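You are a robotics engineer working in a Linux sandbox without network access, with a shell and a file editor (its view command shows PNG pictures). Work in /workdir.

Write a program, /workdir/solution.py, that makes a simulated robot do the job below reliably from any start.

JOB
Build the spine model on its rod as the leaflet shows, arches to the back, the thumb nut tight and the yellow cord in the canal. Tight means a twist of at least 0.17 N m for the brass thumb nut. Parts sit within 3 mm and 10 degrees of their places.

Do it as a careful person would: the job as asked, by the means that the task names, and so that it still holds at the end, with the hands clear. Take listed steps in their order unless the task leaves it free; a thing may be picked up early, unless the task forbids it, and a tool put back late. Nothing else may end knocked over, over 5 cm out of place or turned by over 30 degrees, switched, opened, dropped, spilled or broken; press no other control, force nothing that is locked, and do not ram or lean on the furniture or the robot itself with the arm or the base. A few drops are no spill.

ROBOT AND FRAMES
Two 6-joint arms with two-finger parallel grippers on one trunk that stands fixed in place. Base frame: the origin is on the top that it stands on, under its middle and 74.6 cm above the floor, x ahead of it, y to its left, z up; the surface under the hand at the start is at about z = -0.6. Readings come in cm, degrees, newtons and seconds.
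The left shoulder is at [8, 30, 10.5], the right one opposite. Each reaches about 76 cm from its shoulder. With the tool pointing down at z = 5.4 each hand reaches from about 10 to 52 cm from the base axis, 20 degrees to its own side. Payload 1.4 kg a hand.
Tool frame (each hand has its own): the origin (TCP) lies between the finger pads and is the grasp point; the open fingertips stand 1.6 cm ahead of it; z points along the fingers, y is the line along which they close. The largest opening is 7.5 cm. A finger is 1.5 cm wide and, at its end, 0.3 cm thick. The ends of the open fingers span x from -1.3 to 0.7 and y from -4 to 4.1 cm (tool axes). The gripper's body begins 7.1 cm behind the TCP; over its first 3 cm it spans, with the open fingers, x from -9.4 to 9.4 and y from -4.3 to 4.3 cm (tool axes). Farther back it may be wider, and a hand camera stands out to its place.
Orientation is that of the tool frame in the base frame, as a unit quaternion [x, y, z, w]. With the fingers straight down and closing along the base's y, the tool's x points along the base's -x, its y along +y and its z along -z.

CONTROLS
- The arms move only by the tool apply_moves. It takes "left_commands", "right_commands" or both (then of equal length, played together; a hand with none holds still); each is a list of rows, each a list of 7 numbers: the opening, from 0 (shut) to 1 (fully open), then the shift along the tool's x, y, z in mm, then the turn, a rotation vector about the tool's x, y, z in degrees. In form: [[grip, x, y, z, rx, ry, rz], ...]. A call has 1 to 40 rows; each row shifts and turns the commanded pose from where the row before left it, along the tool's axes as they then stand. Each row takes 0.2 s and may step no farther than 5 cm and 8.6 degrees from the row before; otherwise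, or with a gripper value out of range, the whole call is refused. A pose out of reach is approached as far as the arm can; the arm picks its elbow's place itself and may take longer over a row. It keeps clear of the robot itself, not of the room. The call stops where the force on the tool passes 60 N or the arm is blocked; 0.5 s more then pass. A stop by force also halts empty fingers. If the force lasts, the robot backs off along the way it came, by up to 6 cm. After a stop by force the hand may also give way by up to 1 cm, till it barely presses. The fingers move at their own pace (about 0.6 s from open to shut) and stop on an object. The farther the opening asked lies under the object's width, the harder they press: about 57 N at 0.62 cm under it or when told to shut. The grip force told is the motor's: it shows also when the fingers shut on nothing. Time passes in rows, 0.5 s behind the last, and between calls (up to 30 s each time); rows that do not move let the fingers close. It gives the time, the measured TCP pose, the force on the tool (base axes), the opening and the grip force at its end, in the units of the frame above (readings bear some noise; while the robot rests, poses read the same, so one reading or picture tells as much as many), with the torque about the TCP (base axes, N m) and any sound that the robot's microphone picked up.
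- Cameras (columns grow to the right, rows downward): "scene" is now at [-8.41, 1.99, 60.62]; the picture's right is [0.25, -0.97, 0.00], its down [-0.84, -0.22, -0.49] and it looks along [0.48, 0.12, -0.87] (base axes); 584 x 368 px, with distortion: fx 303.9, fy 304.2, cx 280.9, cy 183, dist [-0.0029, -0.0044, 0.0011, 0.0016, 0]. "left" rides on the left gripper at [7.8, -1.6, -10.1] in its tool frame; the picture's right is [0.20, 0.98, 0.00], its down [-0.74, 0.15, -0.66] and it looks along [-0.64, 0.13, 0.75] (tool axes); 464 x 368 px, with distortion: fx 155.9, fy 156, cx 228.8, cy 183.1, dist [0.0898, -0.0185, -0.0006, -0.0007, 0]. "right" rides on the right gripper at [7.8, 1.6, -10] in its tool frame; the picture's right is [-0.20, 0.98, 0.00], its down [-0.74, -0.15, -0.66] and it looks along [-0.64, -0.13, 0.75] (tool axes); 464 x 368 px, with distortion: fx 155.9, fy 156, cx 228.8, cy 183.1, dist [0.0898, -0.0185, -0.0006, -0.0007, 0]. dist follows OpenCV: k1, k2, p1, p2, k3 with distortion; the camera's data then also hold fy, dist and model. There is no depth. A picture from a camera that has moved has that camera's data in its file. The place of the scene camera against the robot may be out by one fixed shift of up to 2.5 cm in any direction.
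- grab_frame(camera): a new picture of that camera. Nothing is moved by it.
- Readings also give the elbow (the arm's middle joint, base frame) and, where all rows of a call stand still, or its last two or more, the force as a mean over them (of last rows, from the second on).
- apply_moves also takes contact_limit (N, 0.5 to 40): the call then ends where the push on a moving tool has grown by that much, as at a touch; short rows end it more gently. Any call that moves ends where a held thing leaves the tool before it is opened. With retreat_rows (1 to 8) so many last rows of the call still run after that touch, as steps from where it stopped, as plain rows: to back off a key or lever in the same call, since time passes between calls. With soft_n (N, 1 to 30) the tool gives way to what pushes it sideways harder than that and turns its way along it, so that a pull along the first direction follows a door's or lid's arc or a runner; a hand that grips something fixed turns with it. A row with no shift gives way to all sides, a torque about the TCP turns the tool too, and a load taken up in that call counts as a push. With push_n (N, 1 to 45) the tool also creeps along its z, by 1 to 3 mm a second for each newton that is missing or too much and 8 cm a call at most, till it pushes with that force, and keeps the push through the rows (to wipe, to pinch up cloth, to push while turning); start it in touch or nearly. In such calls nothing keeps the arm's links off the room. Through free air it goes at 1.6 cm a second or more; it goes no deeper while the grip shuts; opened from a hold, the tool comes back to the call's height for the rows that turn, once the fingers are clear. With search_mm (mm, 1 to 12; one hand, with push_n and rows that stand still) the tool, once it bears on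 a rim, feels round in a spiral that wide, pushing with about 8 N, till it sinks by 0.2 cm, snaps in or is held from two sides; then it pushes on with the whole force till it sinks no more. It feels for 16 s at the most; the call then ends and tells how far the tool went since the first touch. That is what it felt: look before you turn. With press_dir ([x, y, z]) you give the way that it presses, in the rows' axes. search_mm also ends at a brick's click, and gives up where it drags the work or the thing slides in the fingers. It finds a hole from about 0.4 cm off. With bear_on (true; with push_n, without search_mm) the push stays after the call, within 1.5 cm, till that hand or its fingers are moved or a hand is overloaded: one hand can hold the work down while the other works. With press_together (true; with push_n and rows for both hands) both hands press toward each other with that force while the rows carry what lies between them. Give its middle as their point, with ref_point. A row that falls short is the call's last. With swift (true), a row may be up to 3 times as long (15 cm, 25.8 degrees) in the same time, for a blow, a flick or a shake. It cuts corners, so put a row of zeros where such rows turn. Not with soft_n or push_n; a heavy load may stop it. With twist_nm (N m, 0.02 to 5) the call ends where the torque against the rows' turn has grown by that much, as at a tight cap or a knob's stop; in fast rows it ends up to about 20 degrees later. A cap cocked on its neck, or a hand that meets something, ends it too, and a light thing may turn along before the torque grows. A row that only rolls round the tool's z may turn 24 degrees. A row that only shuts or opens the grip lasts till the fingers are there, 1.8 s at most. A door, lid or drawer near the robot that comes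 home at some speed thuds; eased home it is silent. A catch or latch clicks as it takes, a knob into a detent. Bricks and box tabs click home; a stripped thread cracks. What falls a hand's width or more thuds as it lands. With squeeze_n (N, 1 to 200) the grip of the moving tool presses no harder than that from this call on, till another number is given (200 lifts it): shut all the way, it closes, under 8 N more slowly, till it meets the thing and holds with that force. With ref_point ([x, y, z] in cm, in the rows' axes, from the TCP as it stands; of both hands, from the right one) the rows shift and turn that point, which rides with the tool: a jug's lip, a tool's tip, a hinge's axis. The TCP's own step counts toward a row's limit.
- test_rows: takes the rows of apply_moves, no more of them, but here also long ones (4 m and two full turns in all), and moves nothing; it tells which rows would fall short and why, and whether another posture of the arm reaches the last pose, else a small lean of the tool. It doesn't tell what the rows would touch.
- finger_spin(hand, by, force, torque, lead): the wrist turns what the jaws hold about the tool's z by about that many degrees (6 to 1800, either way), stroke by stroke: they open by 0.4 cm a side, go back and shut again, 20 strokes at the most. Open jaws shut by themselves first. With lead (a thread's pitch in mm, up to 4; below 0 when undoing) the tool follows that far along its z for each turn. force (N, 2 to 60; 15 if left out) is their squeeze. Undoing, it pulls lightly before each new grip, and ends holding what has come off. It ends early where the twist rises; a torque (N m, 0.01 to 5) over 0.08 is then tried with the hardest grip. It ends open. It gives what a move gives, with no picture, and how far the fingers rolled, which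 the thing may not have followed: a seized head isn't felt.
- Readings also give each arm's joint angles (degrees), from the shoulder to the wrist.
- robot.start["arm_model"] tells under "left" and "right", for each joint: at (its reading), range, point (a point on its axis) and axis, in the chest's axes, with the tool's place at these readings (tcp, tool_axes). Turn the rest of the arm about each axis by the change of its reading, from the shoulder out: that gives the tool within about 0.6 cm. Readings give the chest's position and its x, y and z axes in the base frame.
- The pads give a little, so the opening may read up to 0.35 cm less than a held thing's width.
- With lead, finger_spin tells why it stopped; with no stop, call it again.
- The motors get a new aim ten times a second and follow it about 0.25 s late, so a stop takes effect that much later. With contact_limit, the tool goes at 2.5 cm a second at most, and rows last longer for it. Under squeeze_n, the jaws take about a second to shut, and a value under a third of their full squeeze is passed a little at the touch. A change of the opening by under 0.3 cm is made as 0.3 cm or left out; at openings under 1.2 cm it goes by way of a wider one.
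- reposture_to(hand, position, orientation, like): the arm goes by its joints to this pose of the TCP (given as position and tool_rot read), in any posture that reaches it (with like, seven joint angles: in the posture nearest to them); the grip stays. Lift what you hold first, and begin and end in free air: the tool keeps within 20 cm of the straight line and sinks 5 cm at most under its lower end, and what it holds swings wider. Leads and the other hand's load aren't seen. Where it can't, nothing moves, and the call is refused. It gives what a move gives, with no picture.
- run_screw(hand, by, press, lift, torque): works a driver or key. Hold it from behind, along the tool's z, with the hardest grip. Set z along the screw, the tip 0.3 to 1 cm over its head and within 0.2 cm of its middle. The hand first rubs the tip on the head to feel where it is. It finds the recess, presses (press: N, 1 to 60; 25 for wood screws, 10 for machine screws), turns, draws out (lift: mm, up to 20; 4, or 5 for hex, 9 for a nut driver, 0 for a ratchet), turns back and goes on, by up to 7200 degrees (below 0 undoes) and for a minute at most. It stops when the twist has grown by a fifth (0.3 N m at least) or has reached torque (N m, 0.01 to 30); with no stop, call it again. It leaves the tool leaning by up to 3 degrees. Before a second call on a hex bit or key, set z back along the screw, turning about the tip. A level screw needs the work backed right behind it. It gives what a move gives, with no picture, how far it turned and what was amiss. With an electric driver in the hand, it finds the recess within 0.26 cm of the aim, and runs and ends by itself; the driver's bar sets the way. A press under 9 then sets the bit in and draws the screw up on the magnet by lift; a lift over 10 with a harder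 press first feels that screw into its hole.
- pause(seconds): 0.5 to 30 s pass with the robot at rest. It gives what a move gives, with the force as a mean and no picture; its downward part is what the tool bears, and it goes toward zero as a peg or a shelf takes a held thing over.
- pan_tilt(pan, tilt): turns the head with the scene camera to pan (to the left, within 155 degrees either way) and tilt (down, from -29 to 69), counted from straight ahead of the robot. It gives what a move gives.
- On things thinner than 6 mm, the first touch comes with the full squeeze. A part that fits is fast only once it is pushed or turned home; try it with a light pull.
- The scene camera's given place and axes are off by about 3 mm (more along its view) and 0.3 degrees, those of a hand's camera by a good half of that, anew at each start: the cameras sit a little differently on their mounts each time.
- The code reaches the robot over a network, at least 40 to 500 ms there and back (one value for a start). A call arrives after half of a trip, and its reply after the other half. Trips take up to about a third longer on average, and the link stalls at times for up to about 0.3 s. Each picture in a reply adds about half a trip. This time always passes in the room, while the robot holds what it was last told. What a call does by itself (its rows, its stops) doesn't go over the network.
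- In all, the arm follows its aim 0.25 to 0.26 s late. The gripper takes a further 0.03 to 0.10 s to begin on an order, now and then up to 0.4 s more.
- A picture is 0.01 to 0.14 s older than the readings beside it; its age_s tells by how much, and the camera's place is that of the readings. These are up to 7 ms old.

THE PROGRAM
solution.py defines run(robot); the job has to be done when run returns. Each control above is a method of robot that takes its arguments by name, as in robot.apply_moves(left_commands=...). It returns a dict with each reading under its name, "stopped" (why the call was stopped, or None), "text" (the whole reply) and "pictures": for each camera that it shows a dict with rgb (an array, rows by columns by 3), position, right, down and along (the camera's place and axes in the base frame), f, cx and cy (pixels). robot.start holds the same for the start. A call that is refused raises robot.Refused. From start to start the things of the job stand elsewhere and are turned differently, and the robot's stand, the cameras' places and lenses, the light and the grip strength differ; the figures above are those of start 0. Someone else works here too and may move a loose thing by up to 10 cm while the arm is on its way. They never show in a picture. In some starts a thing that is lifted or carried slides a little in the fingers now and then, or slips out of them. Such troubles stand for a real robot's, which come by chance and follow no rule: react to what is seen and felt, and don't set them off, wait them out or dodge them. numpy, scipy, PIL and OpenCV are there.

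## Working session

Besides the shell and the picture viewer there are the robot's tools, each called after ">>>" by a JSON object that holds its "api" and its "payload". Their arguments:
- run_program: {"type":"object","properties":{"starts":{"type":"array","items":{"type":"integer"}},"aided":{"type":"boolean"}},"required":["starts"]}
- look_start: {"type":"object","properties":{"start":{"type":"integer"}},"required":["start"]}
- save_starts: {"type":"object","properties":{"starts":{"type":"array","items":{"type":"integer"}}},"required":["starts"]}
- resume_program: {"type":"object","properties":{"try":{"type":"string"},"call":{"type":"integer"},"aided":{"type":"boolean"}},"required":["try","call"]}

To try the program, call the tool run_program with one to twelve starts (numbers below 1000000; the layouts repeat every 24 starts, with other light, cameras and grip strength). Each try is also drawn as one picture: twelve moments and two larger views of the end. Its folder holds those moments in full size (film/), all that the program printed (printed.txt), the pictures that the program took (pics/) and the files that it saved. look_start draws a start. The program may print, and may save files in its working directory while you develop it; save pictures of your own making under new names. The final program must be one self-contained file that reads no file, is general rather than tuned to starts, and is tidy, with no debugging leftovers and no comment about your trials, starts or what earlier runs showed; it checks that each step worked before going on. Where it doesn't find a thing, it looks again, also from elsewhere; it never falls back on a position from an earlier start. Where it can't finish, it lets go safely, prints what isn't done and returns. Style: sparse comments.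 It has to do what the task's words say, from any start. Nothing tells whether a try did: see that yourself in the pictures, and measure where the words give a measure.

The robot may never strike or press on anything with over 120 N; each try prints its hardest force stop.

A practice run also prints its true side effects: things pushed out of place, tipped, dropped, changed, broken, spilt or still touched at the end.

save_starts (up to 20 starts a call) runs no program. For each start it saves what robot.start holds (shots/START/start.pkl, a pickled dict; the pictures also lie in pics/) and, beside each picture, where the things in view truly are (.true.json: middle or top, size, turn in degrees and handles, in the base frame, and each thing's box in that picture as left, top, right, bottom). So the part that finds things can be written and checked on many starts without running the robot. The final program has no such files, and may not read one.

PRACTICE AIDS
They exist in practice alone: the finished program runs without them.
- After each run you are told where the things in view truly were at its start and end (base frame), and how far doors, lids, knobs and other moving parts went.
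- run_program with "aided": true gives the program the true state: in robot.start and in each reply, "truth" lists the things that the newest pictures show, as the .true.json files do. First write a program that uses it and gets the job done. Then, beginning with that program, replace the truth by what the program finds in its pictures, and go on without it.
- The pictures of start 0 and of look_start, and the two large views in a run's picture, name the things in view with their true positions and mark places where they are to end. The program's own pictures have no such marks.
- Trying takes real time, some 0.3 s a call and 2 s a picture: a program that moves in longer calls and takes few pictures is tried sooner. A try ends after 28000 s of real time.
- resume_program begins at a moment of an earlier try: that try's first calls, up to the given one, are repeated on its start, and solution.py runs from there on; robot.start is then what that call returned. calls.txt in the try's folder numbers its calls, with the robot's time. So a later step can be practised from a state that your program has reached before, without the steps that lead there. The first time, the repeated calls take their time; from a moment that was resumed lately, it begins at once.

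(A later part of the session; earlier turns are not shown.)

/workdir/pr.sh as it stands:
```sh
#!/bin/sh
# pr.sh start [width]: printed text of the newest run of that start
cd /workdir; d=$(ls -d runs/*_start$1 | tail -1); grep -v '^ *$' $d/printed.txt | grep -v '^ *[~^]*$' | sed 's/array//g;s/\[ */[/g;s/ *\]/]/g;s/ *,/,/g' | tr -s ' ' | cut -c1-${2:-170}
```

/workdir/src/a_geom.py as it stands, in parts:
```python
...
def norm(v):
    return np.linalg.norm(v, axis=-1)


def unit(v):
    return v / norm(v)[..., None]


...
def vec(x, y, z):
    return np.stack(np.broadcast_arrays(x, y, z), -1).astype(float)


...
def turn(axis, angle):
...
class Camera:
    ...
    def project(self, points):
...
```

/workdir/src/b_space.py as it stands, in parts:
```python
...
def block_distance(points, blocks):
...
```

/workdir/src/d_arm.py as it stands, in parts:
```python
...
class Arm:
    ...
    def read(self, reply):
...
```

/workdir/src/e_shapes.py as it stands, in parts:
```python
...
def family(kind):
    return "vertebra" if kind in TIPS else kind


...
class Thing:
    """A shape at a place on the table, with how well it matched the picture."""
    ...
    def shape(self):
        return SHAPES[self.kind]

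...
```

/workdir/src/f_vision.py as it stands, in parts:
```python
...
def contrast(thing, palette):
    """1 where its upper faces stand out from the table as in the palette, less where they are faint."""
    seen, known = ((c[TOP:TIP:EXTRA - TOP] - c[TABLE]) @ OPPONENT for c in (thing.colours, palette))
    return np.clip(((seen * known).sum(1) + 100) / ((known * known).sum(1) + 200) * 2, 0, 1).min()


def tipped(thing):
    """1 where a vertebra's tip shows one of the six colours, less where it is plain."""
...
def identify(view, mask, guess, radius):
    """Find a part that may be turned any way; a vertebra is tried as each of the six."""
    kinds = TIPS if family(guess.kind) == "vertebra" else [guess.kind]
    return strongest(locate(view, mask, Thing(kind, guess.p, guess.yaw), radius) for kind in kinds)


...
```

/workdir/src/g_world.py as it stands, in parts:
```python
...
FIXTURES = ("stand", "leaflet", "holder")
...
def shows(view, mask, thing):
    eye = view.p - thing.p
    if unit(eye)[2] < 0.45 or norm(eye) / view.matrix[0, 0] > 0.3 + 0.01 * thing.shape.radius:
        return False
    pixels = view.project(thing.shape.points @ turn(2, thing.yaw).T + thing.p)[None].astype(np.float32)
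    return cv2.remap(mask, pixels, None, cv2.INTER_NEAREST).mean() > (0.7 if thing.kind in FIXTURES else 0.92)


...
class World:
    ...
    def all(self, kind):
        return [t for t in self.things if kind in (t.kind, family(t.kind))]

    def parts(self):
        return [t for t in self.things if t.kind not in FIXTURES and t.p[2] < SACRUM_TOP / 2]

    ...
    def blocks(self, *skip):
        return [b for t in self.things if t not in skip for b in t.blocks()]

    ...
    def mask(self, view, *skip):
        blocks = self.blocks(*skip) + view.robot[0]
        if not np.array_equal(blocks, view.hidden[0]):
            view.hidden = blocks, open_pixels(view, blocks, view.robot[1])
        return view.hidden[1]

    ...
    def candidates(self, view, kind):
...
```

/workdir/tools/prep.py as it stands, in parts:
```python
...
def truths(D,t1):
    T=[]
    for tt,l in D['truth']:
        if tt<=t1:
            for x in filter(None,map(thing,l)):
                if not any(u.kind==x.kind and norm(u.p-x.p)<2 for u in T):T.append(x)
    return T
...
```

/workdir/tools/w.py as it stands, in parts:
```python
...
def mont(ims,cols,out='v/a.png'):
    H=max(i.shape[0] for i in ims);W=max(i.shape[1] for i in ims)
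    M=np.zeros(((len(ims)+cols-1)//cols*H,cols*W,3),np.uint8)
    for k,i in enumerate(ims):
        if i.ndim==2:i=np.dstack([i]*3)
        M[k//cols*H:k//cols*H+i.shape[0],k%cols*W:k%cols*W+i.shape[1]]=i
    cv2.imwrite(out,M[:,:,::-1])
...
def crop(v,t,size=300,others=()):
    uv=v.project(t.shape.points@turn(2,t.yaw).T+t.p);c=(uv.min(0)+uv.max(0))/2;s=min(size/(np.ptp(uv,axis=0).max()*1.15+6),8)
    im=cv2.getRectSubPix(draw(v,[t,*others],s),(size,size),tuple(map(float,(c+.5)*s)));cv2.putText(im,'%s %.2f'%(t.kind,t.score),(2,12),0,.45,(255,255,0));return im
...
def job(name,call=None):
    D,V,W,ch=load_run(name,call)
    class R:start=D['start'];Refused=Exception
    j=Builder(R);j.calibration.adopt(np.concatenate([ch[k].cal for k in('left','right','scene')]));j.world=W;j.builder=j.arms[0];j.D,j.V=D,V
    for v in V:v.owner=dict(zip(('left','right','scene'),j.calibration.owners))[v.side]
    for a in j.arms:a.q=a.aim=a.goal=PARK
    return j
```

>>> {"api": "run_program", "payload": {"starts": [76,82,64,66,68,70], "aided": true}}

```text
start 76: the program ran to its end; ended at 1333 s after 746 calls; force stops 0; side effects: none; picture: runs/037_start76/film.png
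truly, at the start (base frame, cm): spinal disc middle [28.6, 36.0, 0.3], turned 159.0 degrees; red tipped vertebra middle [37.0, 44.4, 1.2], turned -1.0 degrees; spinal disc middle [13.4, -0.6, 0.3], turned -51.0 degrees; orange tipped vertebra middle [13.2, 43.1, 1.2], turned 138.0 degrees; spinal disc middle [16.9, 8.3, 0.3], turned 167.0 degrees; yellow tipped vertebra middle [17.6, 70.7, 1.1], turned -9.0 degrees; spinal disc middle [49.8, 8.6, 0.3], turned 49.0 degrees; green tipped vertebra middle [16.7, 19.9, 1.1], turned 63.0 degrees; spinal disc middle [25.9, 6.0, 0.3], turned 42.0 degrees; blue tipped vertebra middle [57.3, 72.1, 1.1], turned -4.0 degrees; spinal disc middle [49.0, -1.5, 0.3], turned -176.0 degrees; purple tipped vertebra middle [15.9, 59.2, 1.0], turned 98.0 degrees; black collar middle [41.5, -4.0, 0.3], turned 30.0 degrees; spinal cord model middle [44.2, -0.7, 0.7], turned -176.0 degrees; brass thumb nut middle [37.9, 5.0, 0.6], turned -35.0 degrees; spine stand middle [35.7, 20.8, 13.5], turned -90.0 degrees
truly, at the end (base frame, cm): spinal disc middle [34.5, 20.8, 9.2], turned 89.0 degrees; red tipped vertebra middle [37.2, 20.8, 7.6], turned -90.0 degrees; spinal disc middle [34.5, 20.8, 22.1], turned 91.0 degrees; orange tipped vertebra middle [37.2, 20.8, 10.9], turned -90.0 degrees; spinal disc middle [34.5, 20.8, 18.9], turned -90.0 degrees; yellow tipped vertebra middle [37.3, 20.8, 14.1], turned -90.0 degrees; green tipped vertebra middle [37.3, 20.8, 17.3], turned -91.0 degrees; spinal disc middle [34.5, 20.8, 15.7], turned 90.0 degrees; blue tipped vertebra middle [37.3, 20.9, 20.5], turned -89.0 degrees; spinal disc middle [34.5, 20.8, 12.5], turned -90.0 degrees; purple tipped vertebra middle [37.3, 20.8, 23.6], turned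 -90.0 degrees; black collar middle [34.5, 20.9, 25.1], turned 72.0 degrees; spinal cord model middle [37.3, 21.0, 21.9], turned 134.0 degrees; brass thumb nut middle [34.5, 20.8, 26.2], turned -15.0 degrees

start 82: the program ran to its end; ended at 1191 s after 753 calls; force stops 0; side effects: none; picture: runs/037_start82/film.png
truly, at the start (base frame, cm): spinal disc middle [37.5, -0.6, 0.2], turned 38.0 degrees; red tipped vertebra middle [31.6, 36.5, 1.1], turned -102.0 degrees; spinal disc middle [50.5, 7.1, 0.2], turned -8.0 degrees; orange tipped vertebra middle [15.7, 7.8, 1.1], turned -171.0 degrees; spinal disc middle [16.9, -13.8, 0.2], turned -17.0 degrees; yellow tipped vertebra middle [24.3, 58.1, 1.0], turned 68.0 degrees; spinal disc middle [30.8, -11.2, 0.2], turned 67.0 degrees; green tipped vertebra middle [42.4, 29.3, 1.0], turned 86.0 degrees; spinal disc middle [14.9, 27.6, 0.2], turned -126.0 degrees; blue tipped vertebra middle [36.4, 53.2, 1.0], turned -22.0 degrees; spinal disc middle [43.5, -7.4, 0.2], turned -108.0 degrees; purple tipped vertebra middle [17.7, 36.7, 0.9], turned 75.0 degrees; black collar middle [17.0, -24.2, 0.2], turned -31.0 degrees; spinal cord model middle [45.9, -1.7, 0.6], turned -163.0 degrees; brass thumb nut middle [46.1, -20.3, 0.5], turned -72.0 degrees; cord holder middle [36.9, -25.0, 3.7], turned -99.0 degrees
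truly, at the end (base frame, cm): spinal disc middle [33.4, 15.0, 9.1], turned 83.0 degrees; red tipped vertebra middle [36.0, 14.5, 7.4], turned -99.0 degrees; orange tipped vertebra middle [36.1, 14.6, 10.7], turned -99.0 degrees; spinal disc middle [33.4, 15.0, 21.9], turned 79.0 degrees; yellow tipped vertebra middle [36.1, 14.5, 14.0], turned -99.0 degrees; spinal disc middle [33.4, 14.9, 15.6], turned 80.0 degrees; green tipped vertebra middle [36.2, 14.5, 17.2], turned -100.0 degrees; spinal disc middle [33.4, 15.0, 18.8], turned -100.0 degrees; blue tipped vertebra middle [36.2, 14.4, 20.4], turned -101.0 degrees; spinal disc middle [33.4, 15.0, 12.3], turned -103.0 degrees; purple tipped vertebra middle [36.2, 14.5, 23.4], turned -99.0 degrees; black collar middle [33.4, 15.0, 25.0], turned 52.0 degrees; spinal cord model middle [36.2, 14.7, 21.8], turned 71.0 degrees; brass thumb nut middle [33.4, 14.9, 26.1], turned 161.0 degrees

start 64: the program ran to its end; ended at 1587 s after 628 calls; force stops 0; side effects: none; picture: runs/037_start64/film.png
truly, at the start (base frame, cm): spinal disc middle [20.0, 2.8, -0.5], turned -116.0 degrees; red tipped vertebra middle [36.2, 46.2, 0.4], turned -72.0 degrees; spinal disc middle [23.0, -5.3, -0.5], turned -133.0 degrees; orange tipped vertebra middle [20.9, 40.3, 0.4], turned -25.0 degrees; spinal disc middle [48.3, 0.5, -0.5], turned -13.0 degrees; yellow tipped vertebra middle [30.6, 64.1, 0.4], turned -7.0 degrees; spinal disc middle [34.7, -5.4, -0.5], turned -75.0 degrees; green tipped vertebra middle [38.8, 32.6, 0.4], turned -70.0 degrees; spinal disc middle [25.6, -19.3, -0.5], turned -31.0 degrees; blue tipped vertebra middle [42.1, 60.1, 0.3], turned 163.0 degrees; spinal disc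 middle [49.5, 15.0, -0.5], turned 8.0 degrees; purple tipped vertebra middle [10.8, 54.6, 0.3], turned 14.0 degrees; black collar middle [24.1, -12.5, -0.4], turned -151.0 degrees; spinal cord model middle [23.6, -6.8, 0.4], turned -128.0 degrees; brass thumb nut middle [15.0, -11.2, -0.2], turned 20.0 degrees; cord holder middle [40.0, -23.4, 3.0], turned -93.0 degrees
truly, at the end (base frame, cm): spinal disc middle [32.4, 16.0, 14.9], turned -93.0 degrees; red tipped vertebra middle [35.1, 15.9, 6.8], turned -92.0 degrees; spinal disc middle [23.0, -5.3, -0.5], turned -133.0 degrees; orange tipped vertebra middle [35.1, 15.9, 10.1], turned -93.0 degrees; spinal disc middle [32.4, 16.0, 8.4], turned 87.0 degrees; yellow tipped vertebra middle [35.2, 15.8, 13.3], turned -93.0 degrees; spinal disc middle [32.4, 16.0, 11.7], turned -93.0 degrees; green tipped vertebra middle [35.1, 15.9, 16.5], turned -93.0 degrees; spinal disc middle [32.4, 16.0, 18.1], turned 87.0 degrees; blue tipped vertebra middle [35.2, 15.9, 19.7], turned -92.0 degrees; spinal disc middle [32.4, 16.0, 5.1], turned 87.0 degrees; purple tipped vertebra middle [35.3, 15.9, 22.0], turned -92.0 degrees; black collar middle [24.1, -12.5, -0.4], turned -151.0 degrees; spinal cord model middle [23.6, -6.8, 0.4], turned -128.0 degrees; brass thumb nut middle [15.0, -11.2, -0.2], turned 20.0 degrees

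start 66: the program ran to its end; ended at 2693 s after 1083 calls; force stops 0; side effects: none; picture: runs/037_start66/film.png
truly, at the start (base frame, cm): spinal disc middle [29.4, -59.7, 0.3], turned 86.0 degrees; red tipped vertebra middle [39.1, 12.8, 1.1], turned -107.0 degrees; spinal disc middle [28.6, -38.2, 0.3], turned -70.0 degrees; orange tipped vertebra middle [20.1, -16.0, 1.1], turned 171.0 degrees; spinal disc middle [48.4, -31.1, 0.3], turned 46.0 degrees; yellow tipped vertebra middle [23.1, 29.9, 1.1], turned 73.0 degrees; spinal disc middle [34.1, 0.4, 0.3], turned -95.0 degrees; green tipped vertebra middle [43.3, -3.7, 1.1], turned -20.0 degrees; spinal disc middle [19.7, -67.1, 0.3], turned -26.0 degrees; blue tipped vertebra middle [34.7, 31.0, 1.1], turned -1.0 degrees; spinal disc middle [48.9, -39.5, 0.3], turned -98.0 degrees; purple tipped vertebra middle [17.2, 11.8, 1.0], turned -161.0 degrees; spinal cord model middle [19.9, -66.0, 1.1], turned -95.0 degrees; brass thumb nut middle [21.4, -52.6, 0.6], turned -88.0 degrees; spine stand middle [36.4, -18.7, 13.5], turned -94.0 degrees; cord holder middle [42.1, -58.2, 3.8], turned -94.0 degrees
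truly, at the end (base frame, cm): spinal disc middle [35.2, -18.7, 18.8], turned 86.0 degrees; red tipped vertebra middle [37.9, -18.7, 7.5], turned -92.0 degrees; spinal disc middle [35.2, -18.6, 15.7], turned -94.0 degrees; orange tipped vertebra middle [37.9, -18.8, 10.8], turned -95.0 degrees; spinal disc middle [35.2, -18.6, 5.9], turned 86.0 degrees; yellow tipped vertebra middle [37.9, -18.8, 14.1], turned -94.0 degrees; spinal disc middle [35.1, -18.6, 12.4], turned -94.0 degrees; green tipped vertebra middle [37.9, -18.8, 17.3], turned -93.0 degrees; spinal disc middle [19.7, -67.1, 0.3], turned -26.0 degrees; blue tipped vertebra middle [34.7, 31.0, 1.1], turned -1.0 degrees; spinal disc middle [35.2, -18.6, 9.1], turned -94.0 degrees; purple tipped vertebra middle [17.2, 11.8, 1.0], turned -161.0 degrees; spinal cord model middle [19.9, -66.0, 1.1], turned -95.0 degrees; brass thumb nut middle [21.4, -52.6, 0.6], turned -88.0 degrees

start 68: the program ran to its end; ended at 1140 s after 694 calls; force stops 0; side effects: none; picture: runs/037_start68/film.png
truly, at the start (base frame, cm): spinal disc middle [33.7, -39.2, -0.5], turned 153.0 degrees; red tipped vertebra middle [31.7, 18.4, 0.3], turned -47.0 degrees; spinal disc middle [56.8, -24.7, -0.5], turned 162.0 degrees; orange tipped vertebra middle [25.7, 2.0, 0.3], turned -163.0 degrees; spinal disc middle [11.6, -19.2, -0.5], turned -88.0 degrees; yellow tipped vertebra middle [7.3, 12.1, 0.3], turned -78.0 degrees; spinal disc middle [21.2, -8.6, -0.5], turned -89.0 degrees; green tipped vertebra middle [39.3, 6.6, 0.3], turned -58.0 degrees; spinal disc middle [31.0, -27.2, -0.5], turned -27.0 degrees; blue tipped vertebra middle [22.8, 34.0, 0.3], turned 66.0 degrees; spinal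 disc middle [37.8, -65.0, -0.5], turned 87.0 degrees; purple tipped vertebra middle [9.7, -2.1, 0.2], turned -173.0 degrees; black collar middle [23.0, -19.4, -0.5], turned -32.0 degrees; spinal cord model middle [32.0, -44.7, -0.1], turned 157.0 degrees; brass thumb nut middle [41.7, -40.9, -0.2], turned 51.0 degrees; spine stand middle [35.6, -12.0, 12.7], turned -80.0 degrees
truly, at the end (base frame, cm): spinal disc middle [34.4, -12.2, 14.9], turned -80.0 degrees; red tipped vertebra middle [37.0, -11.8, 6.7], turned -80.0 degrees; orange tipped vertebra middle [37.1, -11.8, 10.0], turned -81.0 degrees; spinal disc middle [34.4, -12.2, 18.1], turned -80.0 degrees; yellow tipped vertebra middle [37.1, -11.7, 13.3], turned -80.0 degrees; spinal disc middle [34.4, -12.2, 11.7], turned -82.0 degrees; green tipped vertebra middle [37.1, -11.8, 16.5], turned -80.0 degrees; spinal disc middle [34.4, -12.2, 8.4], turned -80.0 degrees; blue tipped vertebra middle [37.1, -11.6, 19.7], turned -78.0 degrees; spinal disc middle [34.4, -12.2, 21.2], turned 99.0 degrees; purple tipped vertebra middle [37.2, -11.6, 22.8], turned -77.0 degrees; black collar middle [34.4, -12.2, 24.3], turned -93.0 degrees; spinal cord model middle [37.2, -11.9, 21.1], turned 67.0 degrees; brass thumb nut middle [34.4, -12.2, 25.4], turned 75.0 degrees

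start 70: the program ran to its end; ended at 1497 s after 739 calls; force stops 0; side effects: none; picture: runs/037_start70/film.png
truly, at the start (base frame, cm): spinal disc middle [29.4, -7.1, 0.2], turned 71.0 degrees; red tipped vertebra middle [38.3, 27.8, 1.0], turned -159.0 degrees; spinal disc middle [40.9, -23.3, 0.2], turned 98.0 degrees; orange tipped vertebra middle [22.0, 10.0, 1.0], turned 59.0 degrees; spinal disc middle [13.8, -0.7, 0.2], turned -37.0 degrees; yellow tipped vertebra middle [47.2, 58.2, 1.0], turned 158.0 degrees; spinal disc middle [24.3, -14.5, 0.2], turned 117.0 degrees; green tipped vertebra middle [20.6, 26.9, 1.0], turned -127.0 degrees; spinal disc middle [13.9, -24.5, 0.2], turned -102.0 degrees; blue tipped vertebra middle [45.0, 46.0, 1.0], turned 62.0 degrees; spinal disc middle [22.5, -32.7, 0.2], turned 54.0 degrees; purple tipped vertebra middle [21.6, 47.0, 0.9], turned -142.0 degrees; black collar middle [5.5, -8.5, 0.2], turned -130.0 degrees; spinal cord model middle [39.5, -13.6, 0.6], turned 59.0 degrees; brass thumb nut middle [49.4, -9.3, 0.5], turned -100.0 degrees; cord holder middle [33.3, -19.1, 3.7], turned -96.0 degrees
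truly, at the end (base frame, cm): red tipped vertebra middle [38.9, 9.1, 7.4], turned -106.0 degrees; spinal disc middle [36.3, 9.9, 12.4], turned -104.0 degrees; orange tipped vertebra middle [38.9, 9.1, 10.7], turned -105.0 degrees; spinal disc middle [36.3, 9.8, 15.6], turned 75.0 degrees; yellow tipped vertebra middle [39.0, 9.2, 14.0], turned -105.0 degrees; green tipped vertebra middle [39.0, 9.1, 17.2], turned -105.0 degrees; spinal disc middle [36.3, 9.9, 18.8], turned -104.0 degrees; blue tipped vertebra middle [39.0, 9.2, 20.4], turned -105.0 degrees; spinal disc middle [36.3, 9.8, 21.9], turned -105.0 degrees; purple tipped vertebra middle [39.0, 9.1, 23.5], turned -106.0 degrees; black collar middle [36.3, 9.9, 25.0], turned 2.0 degrees; spinal cord model middle [39.1, 9.4, 21.8], turned 179.0 degrees; brass thumb nut middle [36.3, 9.8, 26.1], turned -88.0 degrees
```

```bash
cd /workdir; python3 tools/sum.py 76 82 68 70 64 66 | cut -c1-420 | uniq | head -70
```

```text
76 |dis EXPL['vertebra']@109 put p1 |red put p1 |dis p1 |ora put p1 |dis put p1 |yel p1 |dis put p1 |gre put p1 |dis p1 |blu LOOK83@675 
   Trying again: the fingers missed the blue
   |blu put LOOK91@722 p1 |dis p1 |pur put p1 |col p2 |nut p15 |tig snug0.29 |lay put p5 gauge1.63 cord(0.05,0.20,-0.05)2 
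   The model is built.
   end@1333
82 |dis 
   Trying again: the fingers missed the disc
   |dis TRACKdis0.78 put p1 |red put p1 |dis put p1 |ora put p1 |dis p2 |yel put p1 |dis p1 |gre put put p1 |dis put p3 |blu p1 |dis p1 |pur put p1 |col p1 |nut p11 |tig snug0.3 |lay 
   Trying again: the fingers missed the cord
   |lay put p3 gauge2.32 cord(0.02,0.20,0.05)3 
   The model is built.
   end@1191
68 |dis put p1 |red p1 |dis put p1 |ora put 
   Trying again: the orange sticks on the rod
   put p4 |ora p1 |dis p1 |yel put p1 |dis put p1 |gre p1 |dis LOOK70@576 put p1 |blu put p1 |dis p1 |pur put p1 |col p1 |nut p1 |tig snug0.29 |lay p4 gauge2.61 cord(-0.02,-0.29,-0.05)6 
   The model is built.
   end@1140
70 |dis p1 |red p1 |dis put p1 |ora put p1 |dis put p1 |yel put put p1 |dis p1 |gre put p1 |dis 
   669 !! 316 None ["right hand out of reach, approached as far as the arm can: row 2 (row 2: the arm would meet the robot's body; short by 0.4 cm and 0.
   
   Trying again: the right arm stopped: fell short
   |dis LOOK70@678 
   707 !! 334 stopped in row 9 (left hand): the held thing left the tool; the commanded pose is now the measured one ['stopped in row 9 (left hand): the 
   
   Trying again: the left arm stopped: stopped in row 9 (left hand): the held thing left the tool; the commanded pose is now the meas
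   |dis EXPL['disc']@711 p1 |blu put put p1 |dis put p1 |pur put p1 |col p1 |nut 
   1019 !! 499 None ['the left forearm leant on something, up to 6 N']
   
   1020 !! 500 None ['the left forearm leant on something, up to 9 N']
   
   1024 !! 502 stopped in row 4 (left hand): the held thing left the tool; the commanded pose is now the measured one ['stopped in row 4 (left hand): the
   
   1025 !! 503 stopped (left hand): the held thing left the tool; the commanded pose is now the measured one ['stopped (left hand): the held thing left t
   
   Trying again: the left arm stopped: stopped in row 4 (left hand): the held thing left the tool; the commanded pose is now the meas
   |nut EXPL['nut']@1029 p3 |tig snug0.31 |lay put p2 gauge2.4 cord(0.06,0.32,-0.05)4 
   The model is built.
   end@1497
64 |dis put p1 |red put p1 |dis put p1 |ora put p1 |dis p1 |yel LOOK53@457 p1 |dis p1 |gre p1 |dis p1 |blu put put p1 |dis p1 |pur LOOK84@744 EXPL['vertebra']@744 LOOK98@872 EXPL['vertebra']@872 LOOK112@964 EXPL['vertebra']@964 
   Trying again: the purple is not in sight
   |pur EXPL['vertebra']@1076 
   Trying again: the purple is not in sight
   |pur EXPL['vertebra']@1157 
   Trying again: the purple is not in sight
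   |pur EXPL['vertebra']@1221 LOOK162@1340 EXPL['vertebra']@1340 
   Trying again: the purple is not in sight
   |pur EXPL['vertebra']@1429 
   Trying again: the purple is not in sight
   |pur EXPL['vertebra']@1501 
   Stopped because the purple is not in sight. Not done: mounting the purple, mounting the collar, mounting the nut, tightening the n
   end@1587
66 |dis EXPL['disc','collar']@109 put p1 |red put p1 |dis 
   Trying again: the stand has moved
   |dis 
   Trying again: the disc does not find the rod
   put p12 |dis p1 |ora put p1 |dis p1 |yel put p1 |dis p1 |gre put TRACKcol0.21 
   Trying again: the green does not find the rod
   put p12 |gre TRACKcol0.21 TRACKcol0.21 p1 |dis TRACKcol0.2 TRACKcol0.22 p1 |blu TRACKcol0.19 LOOK104@814 EXPL['vertebra']@814 LOOK118@913 EXPL['vertebra']@913 LOOK132@1007 EXPL['vertebra']@1007 
   Trying again: no way to take the blue
   |blu TRACKcol0.23 EXPL['vertebra']@1115 LOOK158@1239 TRACKcol0.49 EXPL['vertebra']@1239 LOOK172@1321 TRACKcol0.21 EXPL['vertebra']@1321 LOOK186@1423 TRACKcol0.2 EXPL['vertebra']@1423 LOOK200@1539 TRACKcol0.23 EXPL['vertebra']@1539 
   Trying again: the blue is not in sight
   |blu TRACKcol0.21 EXPL['vertebra']@1618 LOOK226@1725 TRACKcol0.14 EXPL['vertebra']@1725 LOOK240@1840 TRACKcol0.22 EXPL['vertebra']@1840 LOOK254@1957 TRACKcol0.21 EXPL['vertebra']@1957 
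   Trying again: the blue is not in sight
   |blu TRACKcol0.14 EXPL['vertebra']@2042 LOOK280@2167 TRACKcol0.56 EXPL['vertebra']@2167 LOOK294@2285 TRACKcol0.21 EXPL['vertebra']@2285 LOOK308@2390 TRACKcol0.21 EXPL['vertebra']@2390 
   Trying again: the blue is not in sight
   |blu TRACKcol0.21 EXPL['vertebra']@2504 
   Trying again: the blue is not in sight
   |blu TRACKcol0.2 EXPL['vertebra']@2595 
   Stopped because the blue is not in sight. Not done: mounting the blue, mounting the disc, mounting the purple, mounting the collar
   end@2693
```

```bash
cd /workdir && ./pr.sh 64 420 | grep "survey\|prepared"; ./pr.sh 64 130 | awk '$1>680 && $1<750' | grep -v hover; ./pr.sh 66 420 | grep "survey\|prepared\|explored" | head -3;  ./pr.sh 66 130 | awk '($1>255 && $1<345) || ($1>600 && $1<640) || ($1>800 && $1<915)' | grep -v "hover\|explored"
```

```text
18 survey sta(33,17)0.87 lea(61,47)0.81 hol(41,-23)0.80 gre(37,33)0.81 blu(43,64)0.85 ora(20,39)0.73 red(34,47)0.81 yel(30,63)0.79 pur(11,53)0.69 cor(23,-5)0.76 dis(20,3)0.95 dis(36,-5)0.94 dis(26,-19)0.93 dis(50,1)0.93 dis(51,16)0.90 dis(24,-4)0.65 nut(16,-11)0.95 col(25,-13)0.91 missing []
126 prepared left [31.71 16.05 0.] -2.26 sta(32,16)0.83 lea(60,45)0.73 hol(40,-23)0.80 gre(36,32)0.79 red(33,45)0.78 cor(21,-6)0.78 dis(19,3)0.92 dis(34,-5)0.89 dis(25,-19)0.90 dis(48,1)0.85 dis(49,15)0.88 nut(15,-11)0.90 col(24,-13)0.88 blu(42,63)0.86 yel(29,61)0.81 ora(19,38)0.71 pur(49,22)0.66 dis(11,53)0.69 missing []
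686 probe 0.63 [-0.04 0.02 27.3] [0.18 -0.15 26.67]
690 seat [0.24 0.02 19.38] 19.43 [1.8, -2.2, 1.0]
693 == mount disc call 345
703 look 79 disc True [10.64 51.66] [-0.51 -1.22] -76.24 0.79 (([32.4, 16., 8.4]), 87.0, 0)
714 pick disc left 0 50 open 4.03 off [0.22 -0. -0.05]
722 probe 0.46 [-0.04 0.02 27.3] [-0.06 0.12 26.84]
726 seat [-0.11 -0.01 21.58] 21.78 [0.5, -1.0, 3.2]
729 == mount purple call 364
744 look 84 purple False [48.77 21.93] [0. 0.] 6.17 0.66 (([35.3, 15.9, 22.]), -92.0, 0)
744 explore ['vertebra']
16 survey sta(37,-20)0.84 lea(66,1)0.92 hol(44,-61)0.70 yel(27,29)0.83 red(38,13)0.82 ora(22,-14)0.81 gre(44,-7)0.79 pur(17,14)0.73 blu(36,29)0.71 cor(23,-55)0.66 dis(36,-0)0.94 dis(51,-33)0.90 dis(30,-40)0.87 dis(31,-62)0.93 dis(51,-41)0.88 missing ['disc', 'nut', 'collar']
109 prepared right [34.71 -18.75 0.] -3.76 sta(35,-19)0.83 lea(64,1)0.96 hol(42,-59)0.73 yel(25,29)0.81 red(36,14)0.79 ora(20,-14)0.78 gre(42,-6)0.76 pur(16,14)0.75 blu(34,28)0.70 cor(21,-53)0.64 dis(34,0)0.91 dis(48,-31)0.90 dis(28,-38)0.88 dis(29,-60)0.91 dis(48,-40)0.86 nut(16,-66)0.65 missing ['disc', 'collar']
168 explored sta(35,-19)0.83 lea(64,1)0.96 hol(42,-59)0.73 yel(25,29)0.81 red(36,14)0.79 ora(20,-14)0.78 gre(42,-6)0.76 pur(16,14)0.75 blu(34,28)0.70 cor(21,-53)0.64 dis(34,0)0.91 dis(48,-31)0.90 dis(28,-38)0.88 dis(29,-60)0.91 dis(48,-40)0.86 nut(16,-66)0.65 dis(19,-67)0.64 col(39,-4)0.61 missing []
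259 look 43 red True [27.5 11.05] [-0.22 0.59] 60.17 0.78 (([29.6, 13., 1.1]), -30.0, 0)
270 pick red right 0 55 open 5.0 off [0.23 -0. -0.17]
278 probe 0.39 [-0.05 -0.02 27.3] [0.4 0.17 26.91]
286 seat [0.43 -0.05 6.68] 6.38 [-7.2, 0.4, 5.8]
289 == mount disc call 151
289 stand [-0.25 1.48] -0.73 0.69
291 == mount disc call 154
300 rod [35.35 -17.99 0.] [0.9 -0.72 0.]
300 stand [-0.94 -0.55] 0.57 0.82
305 look 53 disc True [48.49 -39.77] [0.09 -0.01] -8.19 0.94 (([48.9, -39.5, 0.3]), -98.0, 0)
314 pick disc right 0 50 open 4.34 off [0.01 0. 0.03]
316 stand [-0.93 -0.55] 0.67 0.83
321 probe -0.03 [-0.04 -0.02 27.3] [0.27 0.11 27.33]
327 probe -0.04 [-0.08 -0.02 27.3] [0.14 0.05 27.34]
331 probe -0.03 [-0.18 -0.02 27.3] [0.1 0.02 27.33]
335 probe -0.03 [-0.21 -0.06 27.3] [-0.02 0.07 27.33]
340 probe -0.04 [-0.28 -0.09 27.3] [0.06 -0.11 27.34]
604 pick disc right 0 50 open 4.34 off [0.17 -0. -0.05]
613 probe 0.76 [-0.05 -0.02 27.3] [-0.11 -0.11 26.54]
618 seat [-0.15 0.09 15.48] 15.47 [0.3, 0.9, 3.2]
620 == mount green call 375
628 look 85 green True [41.97 -6.46] [0.04 -0.26] 69.95 0.78 (([43.3, -3.7, 1.1]), -20.0, 0)
636 pick green right 0 12 open 0.88 off [-0.2 0. 0.09]
801 probe 1.05 [-0.05 -0.02 27.3] [0.01 -0.09 26.25]
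804 seat [0.1 0.07 18.68] 18.65 [1.9, 1.4, 2.0]
806 == mount blue call 504
806 track collar [38.8 -3.64] [40.76 -9.6] 0.19
814 look 104 blue False [34.04 28.29] [0. 0.] 86.94 0.7 (([34.7, 31., 1.1]), -1.0, 0)
814 explore ['vertebra']
913 look 118 blue False [34.06 28.29] [0. 0.] 87.09 0.74 (([34.7, 31., 1.1]), -1.0, 0)
913 explore ['vertebra']
```

```bash
cd /workdir && cat > /tmp/a.py <<'E'
__name__='x'
exec(open('tools/prep.py').read())
ims=[]
def both(v,t):
    ims.append(crop(v,t,200));uv=v.project(t.shape.points@turn(2,t.yaw).T+t.p);c=(uv.min(0)+uv.max(0))/2;s=min(200/(np.ptp(uv,axis=0).max()*1.8+6),8)
    ims.append(cv2.getRectSubPix(cv2.resize((v.rgb*(.55+.45*W.mask(v,*W.parts())[...,None])).astype(np.uint8),None,fx=s,fy=s),(200,200),tuple(map(float,(c+.5)*s))))
j=job('037_start66',504);W=j.world;b=W.all('blue')[0];print([(t.kind,t.p[:2].round()) for t in W.parts()])
for i in(103,104):
    v=j.V[i];t=identify(v,W.mask(v,*W.parts()),b,4);print(i,t.kind,t.p,t.yaw,t.score,tipped(t),contrast(t,t.shape.colours),t.colours.round().tolist());both(v,t)
c=Thing('cord',(17.5,-65.8,0),-5)
for i,v in enumerate(j.V[:34]):
    if shows(v,W.mask(v,*W.parts()),c):t=identify(v,W.mask(v,*W.parts()),c,5);print(i,t.p,t.yaw,t.score);both(v,t)
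ims=ims[:12]
j=job('037_start64');W=j.world
for c in Thing('purple',(11.5,52,0),104),Thing('disc',(23,-5.3,0),-43):
  n=0
  for i,v in enumerate(j.V[:23]+j.V[79:80]):
    if shows(v,W.mask(v,*W.parts()),c):
        t=identify(v,W.mask(v,*W.parts()),c,3);print(i,t.kind,t.p,round(t.yaw),round(t.score,2));n+=1
        if n<4:both(v,t)
mont(ims,8)
E
python3 /tmp/a.py 2>&1 | tail -30
```

```text
[('purple', array([16., 14.])), ('blue', array([34., 28.])), ('cord', array([ 21., -53.])), ('nut', array([ 16., -66.])), ('disc', array([ 19., -67.])), ('collar', array([39., -4.]))]
103 yellow [33.8 28.3  0. ] 73.37096767799491 0.505918481349945 0.82 0.8502424831856381 [[140.0, 151.0, 139.0], [212.0, 206.0, 190.0], [118.0, 118.0, 103.0], [157.0, 144.0, 118.0], [187.0, 183.0, 166.0], [176.0, 181.0, 164.0]]
104 purple [32.98 29.7   0.  ] 3.168544945880117 0.536158481836319 0.82 0.504337298580122 [[136.0, 143.0, 128.0], [170.0, 161.0, 142.0], [73.0, 72.0, 52.0], [184.0, 177.0, 161.0], [194.0, 188.0, 173.0], [187.0, 191.0, 178.0]]
2 [ 17.03 -65.97   0.  ] -14.502281880564988 0.6884812116622925
24 [ 16.94 -65.96   0.  ] -14.297617756575345 0.698642373085022
25 [ 17.31 -66.51   0.  ] -14.060617378354072 0.6604278087615967
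23 purple [10.66 51.86  0.  ] 104 0.76
0 disc [22.45 -5.04  0.  ] -51 0.57
1 disc [22.55 -4.76  0.  ] -130 0.55
2 disc [22.49 -5.09  0.  ] -32 0.55
8 disc [24.17 -3.69  0.  ] -51 0.42
12 disc [23.1  -4.77  0.  ] -14 0.49
16 disc [23.33 -4.65  0.  ] -93 0.54
18 disc [22.99 -4.53  0.  ] -41 0.5
19 disc [23.11 -4.5   0.  ] -35 0.58
```

View /workdir/v/a.png

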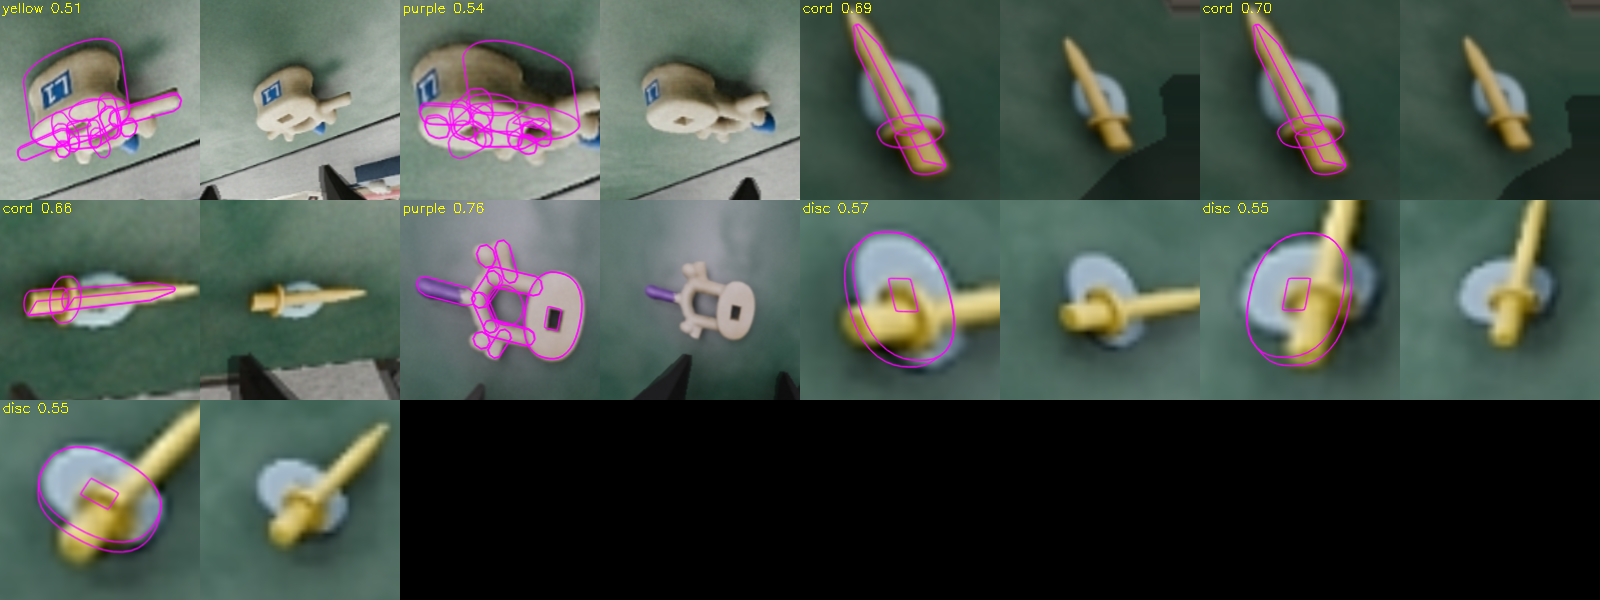

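```bash
cd /workdir && cat > tools/cands.py <<'E'
__name__='x'
exec(open('tools/prep.py').read())
out=[]
for name in sys.argv[2:]:
    j=job(name);V=j.V[:23];W=j.world;T=truths(j.D,V[-1].t)
    if name=='036_start58':l=W.all('leaflet')[0];l.p,l.yaw=vec(64.1,34.5,0),-9
    T+=[t for t in W.parts() if t.score>.8 and not any(norm(t.p-u.p)<3 for u in T)]
    W.things=[t for t in W.things if t.kind in FIXTURES]
    for i in(0,1,4,7,11,14,18):
        v=V[i]
        for kind in('vertebra','cord','disc','nut','collar'):
            for t in W.candidates(v,kind):
                u=min(T,key=lambda u:block_distance(t.p,u.blocks())-3*(family(u.kind)==kind and norm(u.p-t.p)<2))
                ok=family(u.kind)==kind and norm(u.p-t.p)<(2 if kind!='cord' else 6);out.append((name,i,kind,ok,u.kind if block_distance(t.p,u.blocks())<2 else '-',vars(t),unit(v.p-t.p)[2]))
pickle.dump(out,open(sys.argv[1],'wb'))
E
export OMP_NUM_THREADS=1 OPENBLAS_NUM_THREADS=1; (python3 tools/cands.py /tmp/c1.pkl 036_start52 036_start53 036_start54 027_start55 020_start27 037_start64 & python3 tools/cands.py /tmp/c2.pkl 037_start66 037_start68 037_start70 037_start76 037_start82 027_start49; wait) 2>&1 | tail -3 &
sleep 1; for s in 76 82; do ./pr.sh $s 130 | sed -n '/mount collar/,/tighten/p' | grep -v hover; done;  ./pr.sh 76 130 | sed -n '/lay_cord/,$p' | grep -v hover
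```

```text
836 == mount collar call 454
847 look 108 collar True [41.04 -4.35] [0.16 -0.15] -28.2 0.7 (([41.5, -4., 0.3]), 30.0, 0)
854 pick collar left 0 50 open 1.98 off [0.09 0. 0.03]
860 probe 0.0 [-0.05 0.02 27.3] [-0.03 0.01 27.3]
866 probe 0.86 [-0.2 0.02 27.3] [-0.16 0.02 26.44]
867 seat [-0.18 0.04 24.78] 24.76 [0.5, -0.1, 2.7]
870 == mount nut call 478
877 look 112 nut True [37.48 4.79] [0.09 -0.] -28.2 0.82 (([37.9, 5., 0.6]), -35.0, 0)
886 pick nut left 0 50 open 2.37 off [0.02 0. -0.11]
894 probe 0.02 [-0.05 0.02 27.3] [-0.06 -0.02 27.28]
898 probe -0.07 [0.07 0.07 27.3] [0.34 0.04 27.37]
903 probe -0.08 [0.07 0.07 27.3] [0.34 0.02 27.38]
910 probe -0.06 [0.07 0.07 27.3] [0.33 -0.05 27.36]
914 probe -0.07 [0.07 0.07 27.3] [0.35 -0.06 27.37]
919 probe -0.05 [0.07 0.07 27.3] [0.35 -0.07 27.35]
923 probe -0.05 [0.07 0.07 27.3] [0.3 -0.04 27.35]
927 probe -0.05 [0.07 0.07 27.3] [0.33 -0.06 27.35]
932 probe -0.07 [0.07 0.07 27.3] [0.3 0.07 27.37]
936 probe -0.05 [0.07 0.07 27.3] [0.31 0.05 27.35]
940 probe -0.04 [0.07 0.07 27.3] [0.28 0.04 27.34]
945 probe -0.07 [0.05 0.08 27.3] [0.31 0. 27.37]
950 probe -0.07 [0.05 0.08 27.3] [0.3 0.02 27.37]
955 probe -0.03 [0.05 0.08 27.3] [0.04 0.05 27.33]
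959 probe 0.37 [-0.2 0.05 27.3] [-0.09 0.03 26.93]
961 seat [-0.07 -0.05 26.32] 25.66 [0.6, -0.4, 3.3]
964 == tighten call 542
697 == mount collar call 446
702 look 92 collar True [16.89 -24.28] [-0.27 -0.03] -32.7 0.77 (([17., -24.2, 0.2]), -31.0, 0)
712 pick collar left 0 50 open 2.0 off [-0.04 0. -0.03]
721 probe 0.85 [-0.05 0.02 27.3] [-0.09 0.08 26.45]
722 seat [-0.06 0.04 24.77] 24.76 [0.0, -2.0, 4.0]
724 == mount nut call 465
729 look 96 nut True [46.03 -20.22] [-0.15 0.06] -32.7 0.91 (([46.1, -20.3, 0.5]), -72.0, 0)
738 pick nut left 0 50 open 2.37 off [-0.26 0. -0.12]
745 probe -0.13 [-0.05 0.02 27.3] [0.09 0.05 27.43]
748 probe -0.13 [-0.1 0.02 27.3] [-0.02 0.02 27.43]
756 probe -0.07 [-0.18 0.02 27.3] [-0.22 0.06 27.37]
762 probe -0.12 [-0.11 -0.1 27.3] [-0.18 -0.1 27.42]
767 probe -0.13 [-0.06 0.17 27.3] [0.03 0.14 27.43]
772 probe -0.13 [0.02 -0.12 27.3] [0.18 -0.08 27.43]
782 probe -0.14 [-0.01 -0.13 27.3] [-0.04 -0.12 27.44]
787 probe -0.16 [-0.11 0.17 27.3] [0.04 0.07 27.46]
796 probe -0.15 [-0.13 0.17 27.3] [0.02 0.12 27.45]
802 probe -0.13 [-0.13 0.18 27.3] [-0.06 0.13 27.43]
806 probe 0.86 [-0.36 0. 27.3] [-0.29 0.01 26.44]
806 seat [-0.3 0.03 26.41] 25.66 [-0.2, -1.6, 4.1]
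809 == tighten call 528
1245 == lay_cord call 687
1254 rod [34.94 20.54 0.] [0.84 0.14 0.]
1254 stand [-1.09 -0.13] 0.13 0.8
1262 look 121 cord True [43.87 1.66] [0.17 0.18] -94.31 0.8 (([44.2, -0.7, 0.7]), -176.0, 82)
1270 pick cord left 0 0 open 1.1 off [-0.03 -0. 0.12]
1279 put [20.5 24.5] 240.0
1287 look 123 cord True [20.42 24.19] [-0.04 -0.28] 239.17 0.84 (([19.5, 22.4, 0.7]), 157.0, 82)
1294 pick cord left 180 -20 open 1.08 off [-0.04 0. -0.13]
1307 probe 0.57 [2.48 -0. 27.2] [2.4 -0.06 26.63]
1311 probe 0.52 [2.23 -0. 27.2] [2.28 0. 26.68]
1316 probe 0.7 [1.98 0. 27.2] [1.96 0.03 26.5]
1320 probe 0.58 [1.73 -0. 27.2] [1.69 0. 26.62]
1324 probe 0.17 [1.48 -0. 27.2] [1.57 -0.05 27.03]
1325 gauge 1.63
1331 final ('purple ti', [37.3, 20.8, 23.6], -90.0, 0) ('spinal co', [37.3, 21.0, 21.9], 134.0, 2) ('brass thu', [34.5, 20.8, 26.2
The model is built.
1333 end 144.48
```

```bash
cd /workdir && ./pr.sh 66 130 | awk '($1>636 && $1<765)' | grep -v "hover\|track"; ./pr.sh 68 130 | sed -n '/mount orange/,/mount disc/p' | grep -v hover; ./pr.sh 82 130 | sed -n '/lay_cord/,/pick/p' | grep -v hover;  ./pr.sh 70 200 | awk '($1>655 && $1<735) || ($1>1000 && $1<1130)' | grep -v "hover\|explored"
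```

```text
643 put [20.5 -3.5] 60.0
648 look 87 green True [20.55 -3.25] [0.24 0.36] 59.0 0.65 (([22.4, -1.1, 1.1]), -31.0, 0)
658 pick green right 0 55 open 4.44 off [-0.1 0. -0.15]
668 probe 0.1 [-0.05 -0.02 27.3] [0.17 0.22 27.2]
672 probe 0.11 [-0.08 -0.06 27.3] [0.25 0.15 27.19]
678 probe 0.08 [-0.08 -0.06 27.3] [0.13 -0.07 27.22]
684 probe 0.09 [-0.18 -0.02 27.3] [0.1 0.15 27.21]
688 probe 0.1 [-0.21 -0.02 27.3] [0.04 0.14 27.2]
692 probe 0.08 [-0.25 -0.06 27.3] [-0.08 0.17 27.22]
696 probe 0.09 [-0.25 -0.09 27.3] [-0.17 0.04 27.21]
700 probe 0.1 [-0.18 -0.22 27.3] [0.03 -0.11 27.2]
707 probe 0.09 [-0.45 -0.06 27.3] [-0.09 0.12 27.21]
713 probe 0.09 [-0.45 -0.06 27.3] [-0.24 0.13 27.21]
717 probe 0.1 [-0.48 -0.09 27.3] [-0.24 0.04 27.2]
725 probe 0.08 [-0.55 -0.06 27.3] [-0.27 0.19 27.22]
736 put [20.5 -3.5] 60.0
736 == mount green call 454
746 rod [34.69 -18.83 0.] [0.02 0. 0.]
752 look 95 green True [20.6 -3.16] [-0.03 0.06] 60.63 0.65 (([22.4, -0.9, 1.1]), -29.0, 0)
763 pick green right 0 55 open 4.44 off [-0.19 -0. -0.08]
271 == mount orange call 141
280 look 40 orange True [23.8 4.93] [-0.17 0.26] -72.67 0.83 (([25.7, 2., 0.3]), -163.0, 0)
287 pick orange left 0 0 open 4.83 off [0.03 0. -0.07]
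296 put [24. 3.5] 60.0
308 look 42 orange True [24.38 3.84] [0.41 0.33] 60.58 0.81 (([26.6, 5.9, 0.3]), -30.0, 0)
318 pick orange right 0 55 open 4.83 off [-0.03 0. -0.08]
330 probe 0.01 [-0.05 -0.02 27.3] [0.4 0.15 27.29]
340 probe 0.1 [-0.05 -0.02 27.3] [0.28 0.16 27.2]
350 probe 0.33 [-0.08 -0.02 27.3] [0.14 0.1 26.97]
360 probe 0.56 [-0.15 -0.05 27.3] [0.02 -0.12 26.74]
Trying again: the orange sticks on the rod
372 put [24. 3.5] 60.0
372 == mount orange call 205
378 look 45 orange True [24.76 4.45] [0.26 0.08] 60.16 0.81 (([27., 6.5, 0.3]), -30.0, 0)
388 pick orange right 0 55 open 4.83 off [0.12 -0. -0.09]
399 probe 0.76 [-0.05 -0.02 27.3] [-0.02 -0.18 26.54]
406 seat [0.05 0.03 9.61] 9.71 [-4.7, -1.9, 2.0]
408 == mount disc call 229
1075 == lay_cord call 671
1084 rod [33.41 15.11 0.] [-0.14 0.18 0.]
1094 look 106 cord True [45.38 0.74] [0.25 0.12] -71.87 0.8 (([45.9, -1.7, 0.6]), -163.0, 82)
Trying again: the fingers missed the cord
1102 == lay_cord call 694
1119 rod [33.51 14.99 0.] [0.1 -0.12 0.]
1130 look 114 cord True [45.24 0.36] [-0.14 -0.38] -70.6 0.74 (([45.9, -1.7, 0.6]), -162.0, 82)
1137 pick cord right 180 25 open 1.1 off [-0.2 0. -0.21]
656 == mount disc call 310
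668 look 68 disc True [13.67 -24.6] [-0.17 -0.02] -11.71 0.92 (([13.9, -24.5, 0.2]), -102.0, 0)
669 !! 316 None ["right hand out of reach, approached as far as the arm can: row 2 (row 2: the arm would meet the robot's body; short by 0.4 cm and 0.0 degrees)"]
673 == mount disc call 319
678 look 70 disc False [13.67 -24.78] [0. -0.18] -10.55 0.95 (([13.9, -24.5, 0.2]), -102.0, 0)
692 look 72 disc True [13.91 -24.74] [0.24 0.04] -11.36 0.9 (([13.9, -24.5, 0.2]), -102.0, 0)
704 pick disc left 45 44 open 3.93 off [-0.12 0. -0.07]
707 !! 334 stopped in row 9 (left hand): the held thing left the tool; the commanded pose is now the measured one ['stopped in row 9 (left hand): the held thing left the tool; the commanded pose is no
711 == mount disc call 337
711 explore ['disc']
723 look 75 disc True [15.98 -19.69] [0.04 -0.01] -107.29 0.9 (([16., -19.5, 0.2]), 164.0, 0)
733 pick disc left 0 50 open 4.35 off [-0.03 -0. -0.15]
1003 == mount nut call 493
1012 look 103 nut True [49.67 -9.07] [0.45 0.36] -43.2 0.89 (([49.4, -9.3, 0.5]), -100.0, 0)
1019 !! 499 None ['the left forearm leant on something, up to 6 N']
1020 !! 500 None ['the left forearm leant on something, up to 9 N']
1024 !! 502 stopped in row 4 (left hand): the held thing left the tool; the commanded pose is now the measured one ['stopped in row 4 (left hand): the held thing left the tool; the commanded pose is n
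1025 !! 503 stopped (left hand): the held thing left the tool; the commanded pose is now the measured one ['stopped (left hand): the held thing left the tool; the commanded pose is now the measured on
1029 == mount nut call 506
1029 explore ['nut']
1042 look 106 nut True [48.9 -8.1] [0.01 0.02] -22.4 0.91 (([49., -8., 0.5]), -75.0, 0)
1050 pick nut left 0 50 open 2.25 off [-0.2 0. -0.21]
1061 probe -0.04 [-0.05 0.02 27.3] [0.41 -0.12 27.34]
1073 probe -0.04 [-0.05 0.02 27.3] [0.19 -0.16 27.34]
1083 probe 0.76 [-0.05 0.02 27.3] [-0.01 0.15 26.54]
1084 seat [0.02 0.19 26.3] 25.66 [2.0, -0.4, 4.9]
1087 == tighten call 540
```

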